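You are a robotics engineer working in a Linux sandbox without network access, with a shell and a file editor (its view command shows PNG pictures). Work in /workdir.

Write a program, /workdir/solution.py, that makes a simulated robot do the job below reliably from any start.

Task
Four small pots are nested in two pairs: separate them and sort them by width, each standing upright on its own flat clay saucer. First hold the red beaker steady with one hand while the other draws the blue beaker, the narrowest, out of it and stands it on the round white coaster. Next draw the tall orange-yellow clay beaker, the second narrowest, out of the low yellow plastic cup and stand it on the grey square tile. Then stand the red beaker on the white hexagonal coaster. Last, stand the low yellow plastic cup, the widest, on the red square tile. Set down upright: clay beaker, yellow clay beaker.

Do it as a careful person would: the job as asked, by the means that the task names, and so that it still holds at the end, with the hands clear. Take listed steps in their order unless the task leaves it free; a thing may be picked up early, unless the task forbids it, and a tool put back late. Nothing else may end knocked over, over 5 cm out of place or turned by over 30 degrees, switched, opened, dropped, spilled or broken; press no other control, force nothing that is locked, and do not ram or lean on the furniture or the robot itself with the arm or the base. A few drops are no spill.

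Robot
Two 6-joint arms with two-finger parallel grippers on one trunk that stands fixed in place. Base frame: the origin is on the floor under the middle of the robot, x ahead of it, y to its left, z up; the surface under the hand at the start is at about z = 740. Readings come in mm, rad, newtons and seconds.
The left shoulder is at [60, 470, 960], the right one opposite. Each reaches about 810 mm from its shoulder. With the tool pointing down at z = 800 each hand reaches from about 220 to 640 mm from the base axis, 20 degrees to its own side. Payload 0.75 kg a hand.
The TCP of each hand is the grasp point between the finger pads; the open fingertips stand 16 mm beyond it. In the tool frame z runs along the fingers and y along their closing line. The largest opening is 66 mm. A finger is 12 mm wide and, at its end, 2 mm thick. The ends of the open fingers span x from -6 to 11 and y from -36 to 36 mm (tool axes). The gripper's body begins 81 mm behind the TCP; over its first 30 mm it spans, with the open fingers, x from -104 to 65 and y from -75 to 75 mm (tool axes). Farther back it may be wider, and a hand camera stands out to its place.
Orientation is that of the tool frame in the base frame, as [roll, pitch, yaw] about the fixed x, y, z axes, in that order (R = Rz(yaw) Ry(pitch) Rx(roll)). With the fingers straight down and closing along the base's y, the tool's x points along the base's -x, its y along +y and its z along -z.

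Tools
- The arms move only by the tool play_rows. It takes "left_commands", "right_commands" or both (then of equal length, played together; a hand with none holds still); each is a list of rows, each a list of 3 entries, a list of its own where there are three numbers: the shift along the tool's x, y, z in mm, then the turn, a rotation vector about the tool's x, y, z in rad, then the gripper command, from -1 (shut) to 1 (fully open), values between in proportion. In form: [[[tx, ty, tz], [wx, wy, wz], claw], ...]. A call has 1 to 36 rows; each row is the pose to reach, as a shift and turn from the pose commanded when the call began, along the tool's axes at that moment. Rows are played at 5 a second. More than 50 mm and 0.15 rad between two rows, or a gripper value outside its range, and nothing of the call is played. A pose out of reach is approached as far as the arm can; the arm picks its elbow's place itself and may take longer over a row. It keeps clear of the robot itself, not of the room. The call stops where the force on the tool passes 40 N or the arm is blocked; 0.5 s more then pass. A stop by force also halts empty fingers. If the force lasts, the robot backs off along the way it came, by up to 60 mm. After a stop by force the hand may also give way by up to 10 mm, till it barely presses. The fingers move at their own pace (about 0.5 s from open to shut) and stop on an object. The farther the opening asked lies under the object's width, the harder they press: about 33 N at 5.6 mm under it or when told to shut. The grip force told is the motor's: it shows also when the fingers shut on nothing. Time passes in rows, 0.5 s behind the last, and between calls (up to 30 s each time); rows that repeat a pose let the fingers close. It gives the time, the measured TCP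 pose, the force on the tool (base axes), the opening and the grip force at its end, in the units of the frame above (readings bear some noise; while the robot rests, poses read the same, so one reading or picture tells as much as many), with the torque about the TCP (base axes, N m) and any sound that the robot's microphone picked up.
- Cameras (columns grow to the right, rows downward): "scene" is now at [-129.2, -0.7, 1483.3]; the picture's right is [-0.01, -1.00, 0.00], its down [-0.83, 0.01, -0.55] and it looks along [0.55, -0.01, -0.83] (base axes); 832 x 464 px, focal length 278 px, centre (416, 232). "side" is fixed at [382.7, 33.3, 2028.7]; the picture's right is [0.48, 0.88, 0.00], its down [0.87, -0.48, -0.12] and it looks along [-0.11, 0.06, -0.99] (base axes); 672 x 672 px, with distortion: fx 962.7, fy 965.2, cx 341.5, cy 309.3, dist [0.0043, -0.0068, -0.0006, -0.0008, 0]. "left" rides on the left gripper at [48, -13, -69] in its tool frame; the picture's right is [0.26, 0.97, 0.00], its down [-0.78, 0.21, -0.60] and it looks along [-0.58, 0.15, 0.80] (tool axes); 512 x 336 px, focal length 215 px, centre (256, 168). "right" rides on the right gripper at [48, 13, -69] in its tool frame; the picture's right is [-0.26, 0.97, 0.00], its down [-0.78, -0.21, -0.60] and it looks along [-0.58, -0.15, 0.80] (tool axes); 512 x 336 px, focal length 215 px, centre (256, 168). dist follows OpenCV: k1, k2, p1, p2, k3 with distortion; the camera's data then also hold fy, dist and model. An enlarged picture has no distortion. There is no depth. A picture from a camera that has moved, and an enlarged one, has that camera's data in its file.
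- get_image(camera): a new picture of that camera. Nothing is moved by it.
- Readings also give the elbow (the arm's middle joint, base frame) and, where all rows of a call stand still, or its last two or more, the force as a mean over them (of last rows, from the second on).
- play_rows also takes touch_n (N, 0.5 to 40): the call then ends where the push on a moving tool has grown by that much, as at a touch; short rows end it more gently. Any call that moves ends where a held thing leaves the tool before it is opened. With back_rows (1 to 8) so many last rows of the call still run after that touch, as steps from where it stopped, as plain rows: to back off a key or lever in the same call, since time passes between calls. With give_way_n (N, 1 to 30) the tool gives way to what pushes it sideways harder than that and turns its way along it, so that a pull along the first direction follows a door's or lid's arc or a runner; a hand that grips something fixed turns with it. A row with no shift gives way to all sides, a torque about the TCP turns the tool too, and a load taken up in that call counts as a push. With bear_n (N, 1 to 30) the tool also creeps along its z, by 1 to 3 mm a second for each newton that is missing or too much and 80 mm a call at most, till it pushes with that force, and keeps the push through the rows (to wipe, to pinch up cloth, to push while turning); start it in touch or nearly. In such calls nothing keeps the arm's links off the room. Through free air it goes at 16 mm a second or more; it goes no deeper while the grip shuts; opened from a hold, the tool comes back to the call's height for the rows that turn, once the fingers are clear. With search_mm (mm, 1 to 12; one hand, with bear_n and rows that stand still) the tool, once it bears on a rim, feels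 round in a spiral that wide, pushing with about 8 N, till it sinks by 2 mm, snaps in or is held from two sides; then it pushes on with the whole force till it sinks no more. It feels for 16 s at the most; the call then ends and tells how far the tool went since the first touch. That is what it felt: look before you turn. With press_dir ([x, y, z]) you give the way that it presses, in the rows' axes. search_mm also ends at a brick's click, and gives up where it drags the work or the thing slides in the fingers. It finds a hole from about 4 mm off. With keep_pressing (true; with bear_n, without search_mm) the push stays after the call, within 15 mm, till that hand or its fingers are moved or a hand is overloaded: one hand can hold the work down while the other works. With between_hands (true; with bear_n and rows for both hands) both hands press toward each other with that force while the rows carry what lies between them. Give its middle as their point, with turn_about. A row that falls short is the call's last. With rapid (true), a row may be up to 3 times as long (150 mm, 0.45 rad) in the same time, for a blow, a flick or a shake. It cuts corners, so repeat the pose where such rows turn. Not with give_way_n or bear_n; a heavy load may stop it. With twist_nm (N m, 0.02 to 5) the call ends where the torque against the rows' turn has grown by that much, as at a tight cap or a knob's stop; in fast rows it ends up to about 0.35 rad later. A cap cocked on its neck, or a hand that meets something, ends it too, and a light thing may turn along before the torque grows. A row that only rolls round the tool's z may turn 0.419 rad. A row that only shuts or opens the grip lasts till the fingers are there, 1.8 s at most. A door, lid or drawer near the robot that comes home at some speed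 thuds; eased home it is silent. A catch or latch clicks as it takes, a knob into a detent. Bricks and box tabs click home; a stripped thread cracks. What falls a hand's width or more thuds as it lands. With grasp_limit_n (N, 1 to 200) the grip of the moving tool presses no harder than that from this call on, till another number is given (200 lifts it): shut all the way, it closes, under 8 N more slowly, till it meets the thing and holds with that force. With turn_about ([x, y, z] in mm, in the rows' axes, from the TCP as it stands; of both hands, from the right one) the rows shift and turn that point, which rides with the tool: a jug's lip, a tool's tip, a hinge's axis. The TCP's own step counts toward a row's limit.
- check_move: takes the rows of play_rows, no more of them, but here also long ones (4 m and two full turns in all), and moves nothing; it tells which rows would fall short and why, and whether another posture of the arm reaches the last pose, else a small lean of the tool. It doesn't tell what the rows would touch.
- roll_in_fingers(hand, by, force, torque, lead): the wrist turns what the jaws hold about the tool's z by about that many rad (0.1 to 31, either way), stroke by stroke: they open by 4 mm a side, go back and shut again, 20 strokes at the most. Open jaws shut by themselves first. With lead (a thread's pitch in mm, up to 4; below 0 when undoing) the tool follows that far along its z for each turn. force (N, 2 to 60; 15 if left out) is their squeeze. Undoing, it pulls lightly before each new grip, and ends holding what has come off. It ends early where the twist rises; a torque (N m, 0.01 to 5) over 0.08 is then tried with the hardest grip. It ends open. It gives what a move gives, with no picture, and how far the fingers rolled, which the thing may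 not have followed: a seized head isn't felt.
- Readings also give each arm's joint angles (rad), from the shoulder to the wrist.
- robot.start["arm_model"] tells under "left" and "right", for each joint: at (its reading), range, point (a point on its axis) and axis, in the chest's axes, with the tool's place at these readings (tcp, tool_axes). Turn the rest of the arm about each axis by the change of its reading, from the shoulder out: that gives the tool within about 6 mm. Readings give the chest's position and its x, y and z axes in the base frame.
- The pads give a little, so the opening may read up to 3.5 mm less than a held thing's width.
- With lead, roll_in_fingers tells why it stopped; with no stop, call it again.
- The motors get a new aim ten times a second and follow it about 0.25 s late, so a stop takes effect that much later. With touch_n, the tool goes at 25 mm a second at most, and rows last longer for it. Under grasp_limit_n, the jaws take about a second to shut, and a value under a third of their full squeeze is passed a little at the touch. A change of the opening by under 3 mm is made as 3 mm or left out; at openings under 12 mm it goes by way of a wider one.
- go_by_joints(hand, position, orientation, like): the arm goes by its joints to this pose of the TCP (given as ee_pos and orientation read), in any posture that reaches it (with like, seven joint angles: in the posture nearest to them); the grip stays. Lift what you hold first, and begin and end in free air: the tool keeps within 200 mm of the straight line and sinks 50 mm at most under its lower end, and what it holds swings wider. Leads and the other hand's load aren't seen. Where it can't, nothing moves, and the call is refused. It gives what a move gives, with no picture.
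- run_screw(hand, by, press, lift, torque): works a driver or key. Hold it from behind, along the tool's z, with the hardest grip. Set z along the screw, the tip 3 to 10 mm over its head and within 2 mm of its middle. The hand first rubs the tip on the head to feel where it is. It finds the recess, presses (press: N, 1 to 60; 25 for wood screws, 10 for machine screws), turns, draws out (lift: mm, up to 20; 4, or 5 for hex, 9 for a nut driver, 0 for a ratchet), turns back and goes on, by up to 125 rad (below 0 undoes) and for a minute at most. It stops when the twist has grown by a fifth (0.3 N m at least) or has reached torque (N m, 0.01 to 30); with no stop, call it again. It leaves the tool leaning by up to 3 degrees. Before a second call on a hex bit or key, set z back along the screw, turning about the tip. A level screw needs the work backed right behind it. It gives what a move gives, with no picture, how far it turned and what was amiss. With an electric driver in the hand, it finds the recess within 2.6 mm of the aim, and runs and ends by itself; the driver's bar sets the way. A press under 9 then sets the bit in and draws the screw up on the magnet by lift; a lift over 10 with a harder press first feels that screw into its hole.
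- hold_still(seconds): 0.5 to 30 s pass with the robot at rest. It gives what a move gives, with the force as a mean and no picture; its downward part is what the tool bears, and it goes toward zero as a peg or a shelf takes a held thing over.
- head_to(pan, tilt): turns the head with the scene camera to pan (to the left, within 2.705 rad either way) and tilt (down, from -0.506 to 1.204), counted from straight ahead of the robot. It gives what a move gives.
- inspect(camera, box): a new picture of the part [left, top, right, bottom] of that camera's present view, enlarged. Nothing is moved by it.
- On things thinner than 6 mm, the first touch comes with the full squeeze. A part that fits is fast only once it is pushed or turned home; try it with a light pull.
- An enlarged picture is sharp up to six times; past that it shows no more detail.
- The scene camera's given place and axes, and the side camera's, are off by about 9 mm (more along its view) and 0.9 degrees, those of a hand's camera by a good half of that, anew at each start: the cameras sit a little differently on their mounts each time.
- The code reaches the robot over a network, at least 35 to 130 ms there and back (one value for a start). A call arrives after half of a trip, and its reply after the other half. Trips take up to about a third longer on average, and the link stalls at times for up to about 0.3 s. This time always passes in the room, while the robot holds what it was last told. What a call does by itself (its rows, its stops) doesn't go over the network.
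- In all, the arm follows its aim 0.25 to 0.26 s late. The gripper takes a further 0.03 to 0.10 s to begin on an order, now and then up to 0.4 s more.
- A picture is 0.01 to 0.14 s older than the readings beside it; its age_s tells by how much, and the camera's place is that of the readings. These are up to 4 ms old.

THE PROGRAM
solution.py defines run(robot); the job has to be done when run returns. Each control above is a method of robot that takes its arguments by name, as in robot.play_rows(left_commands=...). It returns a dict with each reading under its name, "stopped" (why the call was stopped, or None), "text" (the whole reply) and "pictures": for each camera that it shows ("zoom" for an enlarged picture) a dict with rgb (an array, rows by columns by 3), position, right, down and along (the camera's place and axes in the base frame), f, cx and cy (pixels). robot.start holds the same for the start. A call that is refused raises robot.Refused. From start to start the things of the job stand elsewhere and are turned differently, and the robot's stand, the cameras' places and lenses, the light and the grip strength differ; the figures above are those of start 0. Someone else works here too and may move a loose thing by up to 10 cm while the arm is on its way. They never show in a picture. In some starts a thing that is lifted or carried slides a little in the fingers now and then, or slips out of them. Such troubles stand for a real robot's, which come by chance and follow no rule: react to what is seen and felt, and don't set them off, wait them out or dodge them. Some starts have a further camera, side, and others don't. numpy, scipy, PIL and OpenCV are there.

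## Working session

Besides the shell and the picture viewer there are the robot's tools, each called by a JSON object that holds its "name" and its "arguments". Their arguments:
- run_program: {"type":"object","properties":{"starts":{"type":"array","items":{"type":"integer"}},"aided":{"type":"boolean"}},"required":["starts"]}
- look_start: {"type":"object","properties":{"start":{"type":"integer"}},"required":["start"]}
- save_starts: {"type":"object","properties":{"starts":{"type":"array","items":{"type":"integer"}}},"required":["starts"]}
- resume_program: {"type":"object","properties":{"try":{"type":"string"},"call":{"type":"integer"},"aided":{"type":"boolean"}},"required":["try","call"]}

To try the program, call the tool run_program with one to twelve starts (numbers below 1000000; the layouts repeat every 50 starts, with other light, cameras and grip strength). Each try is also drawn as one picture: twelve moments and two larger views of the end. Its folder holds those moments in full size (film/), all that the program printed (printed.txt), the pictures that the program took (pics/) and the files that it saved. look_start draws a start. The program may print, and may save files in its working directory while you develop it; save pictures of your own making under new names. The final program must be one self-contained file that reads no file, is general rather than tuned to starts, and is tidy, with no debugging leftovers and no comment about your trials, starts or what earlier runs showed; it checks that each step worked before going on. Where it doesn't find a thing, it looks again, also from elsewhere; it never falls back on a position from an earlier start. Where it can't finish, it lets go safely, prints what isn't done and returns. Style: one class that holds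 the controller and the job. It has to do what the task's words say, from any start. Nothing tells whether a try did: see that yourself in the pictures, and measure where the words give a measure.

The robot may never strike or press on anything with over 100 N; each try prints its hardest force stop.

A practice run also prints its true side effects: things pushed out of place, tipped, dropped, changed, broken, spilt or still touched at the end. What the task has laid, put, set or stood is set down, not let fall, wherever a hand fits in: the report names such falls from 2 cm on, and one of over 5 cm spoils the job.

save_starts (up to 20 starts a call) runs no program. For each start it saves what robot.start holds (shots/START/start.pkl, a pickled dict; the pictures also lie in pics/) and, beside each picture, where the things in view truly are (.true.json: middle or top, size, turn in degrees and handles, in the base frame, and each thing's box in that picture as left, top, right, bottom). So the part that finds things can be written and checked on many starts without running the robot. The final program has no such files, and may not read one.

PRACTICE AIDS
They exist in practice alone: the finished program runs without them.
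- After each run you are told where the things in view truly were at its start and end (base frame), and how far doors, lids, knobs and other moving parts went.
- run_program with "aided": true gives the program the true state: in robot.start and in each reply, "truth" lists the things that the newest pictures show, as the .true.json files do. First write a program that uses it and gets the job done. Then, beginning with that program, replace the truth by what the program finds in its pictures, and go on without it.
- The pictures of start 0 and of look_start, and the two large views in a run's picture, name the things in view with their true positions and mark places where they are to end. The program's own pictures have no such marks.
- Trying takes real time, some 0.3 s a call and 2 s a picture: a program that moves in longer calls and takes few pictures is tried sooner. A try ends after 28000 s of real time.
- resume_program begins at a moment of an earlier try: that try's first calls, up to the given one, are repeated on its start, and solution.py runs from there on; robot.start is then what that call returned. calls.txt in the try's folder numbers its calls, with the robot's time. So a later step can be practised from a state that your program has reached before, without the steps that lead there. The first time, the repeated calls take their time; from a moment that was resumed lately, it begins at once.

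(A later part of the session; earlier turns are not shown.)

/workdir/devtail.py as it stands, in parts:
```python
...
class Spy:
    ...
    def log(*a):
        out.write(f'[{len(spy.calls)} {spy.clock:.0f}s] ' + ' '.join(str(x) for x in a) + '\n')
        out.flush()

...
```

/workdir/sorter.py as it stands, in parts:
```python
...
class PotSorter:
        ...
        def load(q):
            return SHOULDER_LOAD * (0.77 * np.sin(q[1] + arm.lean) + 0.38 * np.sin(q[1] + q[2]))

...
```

```bash
cd /workdir && cat devtail.py | head -120; sed -n 160,175p runs/025_start1027/calls.txt | cut -c1-400; python3 - <<'E'
import pickle,numpy as np
np.set_printoptions(precision=3,suppress=True,linewidth=200)
st,calls=pickle.load(open('runs/025_start1027/log.pkl','rb'))
for k in range(160,175):
    n,kw,r=calls[k-1]
    print(k,n)
    if n=='play_rows':
        print('   pos',r['left_ee_pos'],r['left_orientation'],r['left_joint angles'],r['left_ft_force'],r.get('stopped'))
        print('   text',r['text'][:300] if 'text' in r else '')
        for row in kw['left_commands']: print('      ',np.array(row[0]),np.array(row[1]),row[2])
    for t in r.get('truth') or []:
        if t['name'] in('blue clay beaker','round clay coaster','red clay beaker'): print('    T',t['name'],t['centre'],t.get('tilt'))
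E
```

```text
# ======================= dev tail =======================
import pickle, traceback
NM = {'red': 'red clay beaker', 'blue': 'blue clay beaker', 'orange': 'yellow clay beaker', 'yellow': 'yellow slip cup',
      'round': 'round clay coaster', 'hexagon': 'hexagonal clay coaster', 'grey': 'damp clay tile', 'tile': 'red clay ornament'}
np.set_printoptions(suppress=True, linewidth=200)


class Spy:
    def __init__(s, robot):
        s.robot, s.start, s.Refused, s.calls, s.truth, s.clock = robot, robot.start, robot.Refused, [], {}, 0
        s.note(robot.start)

    def note(s, r):
        for t in r.get('truth') or []:
            s.truth[t['name']] = t
        s.clock = r.get('clock', s.clock)

    def __getattr__(s, name):
        def call(**kw):
            try:
                r = getattr(s.robot, name)(**kw)
            except s.Refused as e:
                s.calls.append((name, kw, str(e)))
                raise
            s.calls.append((name, kw, r))
            s.note(r)
            return r
        return call


def instrument(P, spy, out):
    def log(*a):
        out.write(f'[{len(spy.calls)} {spy.clock:.0f}s] ' + ' '.join(str(x) for x in a) + '\n')
        out.flush()

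    def err(n, pose):
        t = spy.truth.get(NM[n])
        if t is None:
            return ''
        mid = place(pose, [0, 0, height(n) / 2 if n in POTS else 3.5])
        return f"err {(mid - t['centre']).round(1)} tilt {np.degrees(np.arccos(min(pose[2, 2], 1))):.1f}/{t.get('tilt', 0)}"

    def wrap(name, before=None, after=None):
        if not hasattr(P, name):
            return
        f = getattr(P, name)

        def g(*a, **k):
            if before:
                before(*a, **k)
            r = f(*a, **k)
            if after:
                after(r, *a, **k)
            return r
        setattr(P, name, g)

    def d(st):
        z = st.tool[:3, 2]
        return f"{st.hand} h{np.degrees(np.arctan2(z[1], z[0])):.0f} t{np.degrees(np.arccos(-z[2])):.0f} c{st.cost:.1f}"

    last = {}
    wrap('fit', after=lambda r, n, *a, **k: (last.update(r=r), last.setdefault('all', []).append(r)))
    wrap('move', after=lambda r, h, *p, **k: log('  move', h, p[-1][:3, 3].round(), 'off', (P.tool(h)[:3, 3] - p[-1][:3, 3]).round(1),
         np.degrees(np.linalg.norm(turn_between(P.tool(h), p[-1]))).round(1), 'F', P.readings[h + '_ft_force']))
    wrap('settle', before=lambda *a: last.update(n=len(spy.calls)), after=lambda r, h, p, *a, **k: len(spy.calls) > last['n'] and log('  settle', h, len(spy.calls) - last['n'], 'off(tool)', ((P.tool(h)[:3, 3] - p[:3, 3]) @ p[:3, :3]).round(1)))
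    wrap('hand_view', before=lambda h: last.update(t=P.tool(h)),
         after=lambda r, h: log('  view', h, r.matched, (P.tool(h)[:3, 3] - last['t'][:3, 3]).round(1)))
    wrap('match_fingers', after=lambda r, h, v: log('fingers', h, r, P.calibration[MOUNT[h]][:3].round(1)))
    wrap('track', after=lambda r, n, v, *a: len(v) > 1 and log('  track', n, r, f"shown {last['r'].shown:.2f} sup {last['r'].support:.2f}", err(n, last['r'].pose)))
    wrap('update', after=lambda r, *a: log('update', *[f'\n      {n} {p[:3, 3].round()} {err(n, p)}' for n, p in P.poses.items()]))
    wrap('measure_load', before=lambda *a: last.update(all=[]), after=lambda r, h, *a: last.update(r=max(last['all'], key=lambda r: r.support)) or log(len(last['all']) * ' ' if len(last['all']) == 1 else 'MULTI', '  load', P.arms[h].load, f"shown {last['r'].shown:.2f} sup {last['r'].support:.2f}",
         err(P.arms[h].load, last['r'].pose), 'in hand', P.arms[h].grip[:3, 3].round(1), 'foot z', P.poses[P.arms[h].load][2, 3].round(1)))
    wrap('set_fingers', after=lambda r, h, o, **k: log('  fingers', h, o, P.readings[h + '_width'], P.readings[h + '_gripper_force']))
    wrap('plan', after=lambda p, n, *a: log('PLAN', n, p.cost < np.inf and f"{p.cost:.1f} {d(p.take)} > {d(p.leave)} " + (d(p.hold) if p.hold else '')))
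    wrap('hollowness', after=lambda r, n, p, v: log('  hollow', n, round(r, 3), p[:3, 2].round(2)))
    wrap('adopt', before=lambda n, r, v: last.update(r=r), after=lambda _, n, r, v: len(v) > 1 and np.abs(r.nudge * v[0].doubt).max() > 1 and log('  nudge', (r.nudge * v[0].doubt).round(1)))
    wrap('fit_resting', after=lambda r, n, *a, **k: last.update(r=r))
    import builtins
    globals()['print'] = lambda *a: (log('PRINT', *a), builtins.print(str(a[0])[-110:]))
    for name in ('grasp', 'lift', 'set_down', 'examine', 'detour', 'rescue', 'survey', 'calibrate'):
        wrap(name, before=lambda *a, name=name, **k: log(name.upper(), *[x for x in a if isinstance(x, str)]))
    return log


FAULT = ''


def inject(P, log):
    """dev only: rehearse the recovery by letting a pot go in mid-carry"""
    rng = np.random.default_rng(int(abs(sum(P.readings['left_ee_pos']) * 10)) + len(FAULT))
    carry, todo = P.carry, {n for n in POTS if n in FAULT}

    if 'any' in FAULT:
        todo = set(rng.choice(list(POTS), 2, replace=False, p=[.35, .35, .2, .1]))

    def faulty(hand, tool):
        arm = P.arms[hand]
        if arm.load not in todo:
            return carry(hand, tool)
        todo.remove(arm.load)
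        start = P.tool(hand)
        p = blend(start, shifted(tool, UP * (start[2, 3] - tool[2, 3])), rng.uniform(0.15, 0.7))
        if 'tip' in FAULT:
            p = shifted(p, UP * 15) @ make_pose(0, about_y(rng.choice([-0.6, 0.0, 0.3])) @ turn([rng.choice([-0.6, 0.6]), 0, 0]))
        P.move(hand, shifted(start, UP * 15), p)
        P.set_fingers(hand, OPEN)
        P.set_fingers(hand, 0)
        log('FAULT drop', arm.load)
        raise Trouble('dropped on purpose')
    P.carry = faulty


def run(robot):
    spy = Spy(robot)
    P = PotSorter(spy)
    log = instrument(P, spy, open('log.txt', 'w'))
    if FAULT:
        inject(P, log)
160 238.3 s inspect
161 240.8 s play_rows
162 242.2 s play_rows
163 243.6 s play_rows
164 245.0 s play_rows
165 245.0 s get_image
166 245.4 s inspect
167 246.9 s play_rows
168 248.3 s play_rows
169 250.1 s play_rows
170 251.5 s play_rows
171 253.0 s play_rows
172 253.0 s get_image
173 253.4 s inspect
174 255.4 s play_rows
175 255.5 s get_image
160 inspect
    T red clay beaker [360.0, 233.0, 767.0] 0
    T blue clay beaker [285.0, 251.0, 782.0] 0
    T round clay coaster [286.0, 253.0, 743.0] 0
161 play_rows
   pos [347.9, 244.9, 781.6] [3.133, 0.178, 2.295] [0.649, 0.342, 0.0, 2.182, 0.061, 0.443, -0.25] [2.6, -2.2, 4.3] None
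   text clock: 240.8
left_ee_pos: [347.9, 244.9, 781.6]
left_orientation: [3.133, 0.178, 2.295]
left_ft_force: [2.6, -2.2, 4.3]
left_ft_torque: [-0.15, 0.36, 0.11]
left_width: 65.9
left_gripper_force: 0.5
left_joint angles: [0.649, 0.342, 0.0, 2.182, 0.061, 0.443, -0.25]
left_elbow: [185.0, 375.0, 1223.0]
r
       [ 7.953 -0.26  14.382] [ 0.006  0.015 -0.002] 1.0
       [11.894 -0.436 24.046] [ 0.006  0.015 -0.002] 1.0
       [16.445 -0.647 35.214] [ 0.007  0.014 -0.001] 1.0
       [20.988 -0.864 46.379] [0.008 0.013 0.   ] 1.0
       [24.914 -1.056 56.036] [0.009 0.012 0.001] 1.0
       [28.223 -1.221 64.187] [0.009 0.011 0.001] 1.0
       [28.223 -1.221 64.187] [0.009 0.011 0.001] 1.0
       [28.223 -1.221 64.187] [0.009 0.011 0.001] 1.0
       [22.413 -0.968 58.47 ] [ 0.005 -0.006  0.005] 1.0
    T red clay beaker [360.0, 233.0, 767.0] 0
    T blue clay beaker [282.0, 255.0, 782.0] 0
    T round clay coaster [285.0, 253.0, 743.0] 0
162 play_rows
   pos [347.6, 244.7, 781.5] [3.128, 0.183, 2.29] [0.651, 0.34, 0.0, 2.187, 0.054, 0.435, -0.248] [5.4, -2.7, 8.4] None
   text clock: 242.2
left_ee_pos: [347.6, 244.7, 781.5]
left_orientation: [3.128, 0.183, 2.29]
left_ft_force: [5.4, -2.7, 8.4]
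left_ft_torque: [-0.43, 0.6, 0.26]
left_width: 65.9
left_gripper_force: 0.0
left_joint angles: [0.651, 0.34, 0.0, 2.187, 0.054, 0.435, -0.248]
left_elbow: [184.2, 374.9, 1223.1]
rig
       [10.468 -3.055  8.806] [0.004 0.029 0.023] 1.0
       [10.468 -3.055  8.806] [0.004 0.029 0.023] 1.0
       [10.468 -3.055  8.806] [0.004 0.029 0.023] 1.0
       [ 4.771 -1.359  3.152] [0.002 0.012 0.013] 1.0
    T red clay beaker [360.0, 233.0, 767.0] 0
    T blue clay beaker [281.0, 255.0, 782.0] 1
    T round clay coaster [285.0, 253.0, 743.0] 0
163 play_rows
   pos [346.7, 245.5, 781.1] [3.133, 0.18, 2.293] [0.649, 0.34, 0.0, 2.189, 0.065, 0.436, -0.255] [4.9, -2.5, 13.2] None
   text clock: 243.6
left_ee_pos: [346.7, 245.5, 781.1]
left_orientation: [3.133, 0.18, 2.293]
left_ft_force: [4.9, -2.5, 13.2]
left_ft_torque: [-0.47, 0.91, 0.36]
left_width: 65.9
left_gripper_force: 0.0
left_joint angles: [0.649, 0.34, 0.0, 2.189, 0.065, 0.436, -0.255]
left_elbow: [183.9, 376.1, 1223.2]
r
       [11.669 -3.05   8.66 ] [0.013 0.04  0.006] 1.0
       [11.669 -3.05   8.66 ] [0.013 0.04  0.006] 1.0
       [11.669 -3.05   8.66 ] [0.013 0.04  0.006] 1.0
       [ 4.458 -1.287  3.116] [0.006 0.016 0.007] 1.0
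    T red clay beaker [360.0, 233.0, 767.0] 0
    T blue clay beaker [280.0, 256.0, 782.0] 1
    T round clay coaster [285.0, 253.0, 743.0] 0
164 play_rows
   pos [343.4, 247.6, 780.5] [3.138, 0.161, 2.29] [0.649, 0.34, 0.0, 2.189, 0.063, 0.456, -0.257] [3.2, -2.6, 12.0] None
   text clock: 245.0
left_ee_pos: [343.4, 247.6, 780.5]
left_orientation: [3.138, 0.161, 2.29]
left_ft_force: [3.2, -2.6, 12.0]
left_ft_torque: [-0.41, 0.56, 0.37]
left_width: 65.9
left_gripper_force: 0.1
left_joint angles: [0.649, 0.34, 0.0, 2.189, 0.063, 0.456, -0.257]
left_elbow: [183.9, 376.1, 1223.2]
r
       [ 4.357 -0.555 -0.048] [0.003 0.022 0.   ] 1.0
       [ 4.357 -0.555 -0.048] [0.003 0.022 0.   ] 1.0
       [ 4.357 -0.555 -0.048] [0.003 0.022 0.   ] 1.0
       [ 3.519 -0.736 -0.032] [ 0.004  0.018 -0.   ] 1.0
    T red clay beaker [360.0, 233.0, 767.0] 0
    T blue clay beaker [278.0, 258.0, 782.0] 1
    T round clay coaster [285.0, 253.0, 743.0] 0
165 get_image
    T red clay beaker [360.0, 233.0, 767.0] 0
    T blue clay beaker [278.0, 258.0, 782.0] 1
    T round clay coaster [285.0, 253.0, 743.0] 0
166 inspect
    T red clay beaker [360.0, 233.0, 767.0] 0
    T blue clay beaker [278.0, 258.0, 782.0] 1
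    T round clay coaster [285.0, 254.0, 743.0] 0
167 play_rows
   pos [344.9, 246.8, 779.4] [3.135, 0.169, 2.285] [0.649, 0.344, 0.0, 2.189, 0.063, 0.443, -0.262] [-1.4, 0.0, 19.9] None
   text clock: 246.9
left_ee_pos: [344.9, 246.8, 779.4]
left_orientation: [3.135, 0.169, 2.285]
left_ft_force: [-1.4, 0.0, 19.9]
left_ft_torque: [-0.35, 0.87, 0.16]
left_width: 65.9
left_gripper_force: 0.0
left_joint angles: [0.649, 0.344, 0.0, 2.189, 0.063, 0.443, -0.262]
left_elbow: [185.0, 375.1, 1221.8]
       [2.474 2.122 8.954] [-0.003  0.009  0.009] 1.0
       [2.474 2.122 8.954] [-0.003  0.009  0.009] 1.0
       [2.474 2.122 8.954] [-0.003  0.009  0.009] 1.0
       [0.444 0.825 4.304] [-0.002 -0.     0.005] 1.0
    T red clay beaker [360.0, 233.0, 767.0] 0
    T blue clay beaker [277.0, 258.0, 782.0] 1
    T round clay coaster [284.0, 254.0, 743.0] 0
168 play_rows
   pos [344.3, 248.0, 779.2] [3.131, 0.164, 2.29] [0.649, 0.344, 0.0, 2.189, 0.052, 0.449, -0.248] [2.3, -2.0, 17.4] None
   text clock: 248.3
left_ee_pos: [344.3, 248.0, 779.2]
left_orientation: [3.131, 0.164, 2.29]
left_ft_force: [2.3, -2.0, 17.4]
left_ft_torque: [-0.49, 1.07, 0.31]
left_width: 65.9
left_gripper_force: 0.0
left_joint angles: [0.649, 0.344, 0.0, 2.189, 0.052, 0.449, -0.248]
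left_elbow: [185.0, 375.1, 1221.8]

       [ 2.935  0.579 -0.022] [-0.003  0.015  0.   ] 1.0
       [ 2.935  0.579 -0.022] [-0.003  0.015  0.   ] 1.0
       [ 2.935  0.579 -0.022] [-0.003  0.015  0.   ] 1.0
       [ 2.098  0.398 -0.011] [-0.002  0.011 -0.   ] 1.0
    T red clay beaker [360.0, 233.0, 767.0] 0
    T blue clay beaker [277.0, 259.0, 782.0] 1
    T round clay coaster [284.0, 254.0, 743.0] 0
169 play_rows
   pos [348.3, 239.0, 762.4] [3.135, 0.107, 2.252] [0.667, 0.428, 0.0, 2.112, 0.037, 0.497, -0.257] [-5.3, 5.6, 2.9] None
   text clock: 250.1
left_ee_pos: [348.3, 239.0, 762.4]
left_orientation: [3.135, 0.107, 2.252]
left_ft_force: [-5.3, 5.6, 2.9]
left_ft_torque: [0.07, 0.0, -0.08]
left_width: 65.9
left_gripper_force: 0.1
left_joint angles: [0.667, 0.428, 0.0, 2.112, 0.037, 0.497, -0.257]
left_elbow: [199.9, 360.1, 1207.9]
r
       [-5.668 -1.255  6.399] [0.002 0.013 0.004] 1.0
       [-14.512  -1.581   9.132] [0.002 0.014 0.005] 1.0
       [-21.566  -1.839  11.313] [0.003 0.014 0.007] 1.0
       [-21.566  -1.839  11.313] [0.003 0.014 0.007] 1.0
       [-21.566  -1.839  11.313] [0.003 0.014 0.007] 1.0
       [-23.313  -0.762   6.488] [0.001 0.    0.004] 1.0
    T red clay beaker [360.0, 233.0, 767.0] 0
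    T blue clay beaker [279.0, 260.0, 782.0] 0
    T round clay coaster [291.0, 247.0, 743.0] 0
170 play_rows
   pos [359.4, 231.2, 772.5] [3.131, 0.16, 2.288] [0.663, 0.408, 0.0, 2.1, 0.044, 0.473, -0.227] [-3.4, 2.5, -2.1] None
   text clock: 251.5
left_ee_pos: [359.4, 231.2, 772.5]
left_orientation: [3.131, 0.16, 2.288]
left_ft_force: [-3.4, 2.5, -2.1]
left_ft_torque: [-0.07, -0.16, -0.02]
left_width: 65.9
left_gripper_force: 0.0
left_joint angles: [0.663, 0.408, 0.0, 2.1, 0.044, 0.473, -0.227]
left_elbow: [196.9, 363.0, 1211.9]

       [-22.415   5.878 -19.392] [-0.012 -0.081 -0.046] 1.0
       [-22.415   5.878 -19.392] [-0.012 -0.081 -0.046] 1.0
       [-22.415   5.878 -19.392] [-0.012 -0.081 -0.046] 1.0
       [-15.642   3.561 -12.348] [-0.008 -0.055 -0.036] 1.0
    T red clay beaker [360.0, 233.0, 767.0] 0
    T blue clay beaker [279.0, 260.0, 782.0] 1
    T round clay coaster [291.0, 247.0, 743.0] 0
171 play_rows
   pos [359.7, 229.1, 775.9] [3.133, 0.162, 2.279] [0.665, 0.401, 0.0, 2.094, 0.047, 0.485, -0.237] [1.9, -1.5, -1.3] None
   text clock: 253.0
left_ee_pos: [359.7, 229.1, 775.9]
left_orientation: [3.133, 0.162, 2.279]
left_ft_force: [1.9, -1.5, -1.3]
left_ft_torque: [0.19, 0.31, -0.03]
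left_width: 65.9
left_gripper_force: 0.1
left_joint angles: [0.665, 0.401, 0.0, 2.094, 0.047, 0.485, -0.237]
left_elbow: [194.9, 363.9, 1213.0]
       [-7.642 -1.399 -9.844] [ 0.    -0.019  0.008] 1.0
       [-7.642 -1.399 -9.844] [ 0.    -0.019  0.008] 1.0
       [-7.642 -1.399 -9.844] [ 0.    -0.019  0.008] 1.0
       [-1.471 -0.731 -3.286] [0.001 0.    0.004] 1.0
    T red clay beaker [360.0, 233.0, 767.0] 0
    T blue clay beaker [279.0, 260.0, 782.0] 1
    T round clay coaster [291.0, 247.0, 743.0] 0
172 get_image
    T red clay beaker [360.0, 233.0, 767.0] 0
    T blue clay beaker [279.0, 260.0, 782.0] 1
    T round clay coaster [291.0, 247.0, 743.0] 0
173 inspect
    T red clay beaker [360.0, 233.0, 767.0] 0
    T blue clay beaker [279.0, 260.0, 782.0] 1
    T round clay coaster [291.0, 247.0, 743.0] 0
174 play_rows
   pos [359.9, 229.1, 776.1] [3.133, 0.162, 2.285] [0.665, 0.401, 0.0, 2.094, 0.049, 0.487, -0.232] [-1.6, 0.3, -0.3] None
   text clock: 255.4
left_ee_pos: [359.9, 229.1, 776.1]
left_orientation: [3.133, 0.162, 2.285]
left_ft_force: [-1.6, 0.3, -0.3]
left_mean force: [-1.64, 0.07, -0.36]
left_ft_torque: [-0.05, -0.22, 0.0]
left_width: 52.5
left_gripper_force: 33.3
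left_joint angles: [0.665, 0.401, 0.0, 2.094, 0.049, 0.487, -0.
       [0 0 0] [0 0 0] -1.0
       [0 0 0] [0 0 0] -1.0
       [0 0 0] [0 0 0] -1.0
       [0 0 0] [0 0 0] -1.0
       [0 0 0] [0 0 0] -1.0
    T red clay beaker [359.0, 232.0, 767.0] 0
    T blue clay beaker [279.0, 260.0, 782.0] 1
    T round clay coaster [291.0, 247.0, 743.0] 0
```

```bash
cd /workdir && cat ed.py; echo ----; cat t10.py; echo ----; cat t31.py; ls shots | tr '\n' ' '
```

```text
class Ed:
    def __init__(s,f='sorter.py'): s.f=f; s.src=open(f).read()
    def rep(s,a,b):
        assert s.src.count(a)==1,(s.src.count(a),a)
        s.src=s.src.replace(a,b)
    def between(s,a,b,new):
        assert s.src.count(a)==1,(s.src.count(a),a)
        i=s.src.index(a); j=s.src.index(b,i+1) if b else len(s.src)
        s.src=s.src[:i]+new+s.src[j:]
    def save(s): open(s.f,'w').write(s.src)
----
import time,sys; from sorter import *; from tl import *
NM={'red':'red clay beaker','blue':'blue clay beaker','orange':'yellow clay beaker','yellow':'yellow slip cup','round':'round clay coaster','hexagon':'hexagonal clay coaster','grey':'damp clay tile','tile':'red clay ornament'}
np.set_printoptions(suppress=True,linewidth=200)
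def d(P,st):
    z=st.tool[:3,2]; q=P.inverse(st.hand,st.tool)
    return f"{st.hand[0]} h{np.degrees(np.arctan2(z[1],z[0])):.0f} t{np.degrees(np.arccos(-z[2])):.0f} c{st.cost:.1f} q{np.degrees(q[3]):.0f}/{np.degrees(q[4]):.0f}"
for s in range(int(sys.argv[1]),int(sys.argv[2])):
    T=truth(s); P=PotSorter(Record(start=start(s))); P.scene=make_view(P.readings['pictures']['scene'])
    P.poses={n:make_pose([*T[NM[n]]['centre'][:2],T[NM[n]]['foot_top_z'][0]]) for n in THINGS}
    out=[]; t0=time.time()
    for n in POTS:
        p=P.plan(n,P.goal(n))
        if p.cost==np.inf: out.append(n+' NONE')
        else:
            out.append(f"{p.cost:.1f} "+d(P,p.take)+' > '+d(P,p.leave)+((' H '+d(P,p.hold)+f' x{clash(p.take.balls,body(p.hold.tool,55)):.1f}') if p.hold else ''))
        if n=='blue': xy=P.poses[n][:2,3].round()
        P.poses[n]=P.goal(n)
    print(s,xy,' | '.join(out),round(time.time()-t0,1))
----
"""carry paths of blue and orange on the saved layouts: corner, strain, joint steps, clearance"""
import time,sys; from sorter import *; from tl import *
exec(open('devtail.py').read().split('np.set_print')[0].split('traceback\n')[1])
def put(P,h,tool,w=66):
    q=np.zeros(7); q[JOINTS]=P.inverse(h,tool); P.readings={**P.readings,h+'_joint angles':q,h+'_width':w}
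for s in range(int(sys.argv[1]),int(sys.argv[2])):
    T=truth(s); P=PotSorter(Record(start=start(s))); P.scene=make_view(P.readings['pictures']['scene'])
    P.poses={n:make_pose([*T[NM[n]]['centre'][:2],T[NM[n]]['foot_top_z'][0]]) for n in THINGS}; out=[]
    for n in ('blue','orange'):
        for h in SIDE: put(P,h,P.parking(h))
        p=P.plan(n,P.goal(n)); h=p.take.hand; o=POTS[n].outer; up=UP*(height(o)-POTS[o].floor+19)
        if p.hold: put(P,p.hold.hand,p.hold.tool,54)
        put(P,h,shifted(p.take.tool,up),44); a=P.arms[h]; a.load=n; a.grip=p.take.grip; P.poses[n]=P.tool(h)@a.grip
        goal=P.placing(h,p.leave.pose,CARRY_HEIGHT,p.leave.tool); c=P.way_out(h,goal); got=[]
        P.move=lambda hand,*ps,**k: got.extend(ps); t0=time.time(); P.carry(h,goal)
        Q=np.array([P.inverse(h,x) for x in [P.tool(h)]+got]); b=goal[:2,3]-P.tool(h)[:2,3]; v=c[0][:2,3]-P.tool(h)[:2,3] if c else None
        foot=[(x@a.grip)[2,3] for x in got]
        out.append(f"{n[0]} {h[0]} bear {np.degrees(np.arctan2(b[1],b[0])):.0f} out {np.degrees(np.arctan2(v[1],v[0])) if c else np.nan:.0f} n{len(got)} str {max(P.strain(h,x) for x in got):.1f} dq {np.abs(np.diff(Q,axis=0)).max():.2f} unclear {sum(not P.is_clear(h,x) for x in got)} z {max(foot):.0f} tilt {max(np.degrees(np.arccos(min((x@a.grip)[2,2],1))) for x in got):.0f} {time.time()-t0:.1f}s")
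        a.load=None; P.poses[n]=P.goal(n)
    print(s,' | '.join(out))
0 1 10 106 11 12 120 121 122 123 124 125 126 127 128 129 13 130 131 132 133 134 135 136 137 138 14 15 150 151 152 153 154 155 156 157 158 159 16 160 161 162 163 164 165 166 167 168 169 17 170 171 172 173 174 175 176 177 178 179 18 180 181 182 183 184 185 186 187 188 189 19 2 20 200 201 202 203 204 205 206 207 208 209 21 210 211 212 213 214 215 216 217 218 219 22 220 221 222 223 224 225 226 227 228 229 23 230 231 232 233 234 235 236 237 238 239 24 25 250 251 252 253 254 255 256 257 258 259 26 260 261 262 263 264 265 266 267 268 269 27 270 271 272 273 274 275 276 277 278 279 28 280 281 282 283 284 285 286 287 288 289 29 3 30 31 32 33 34 35 36 37 38 39 4 5 6 7 8 9 # notes
```

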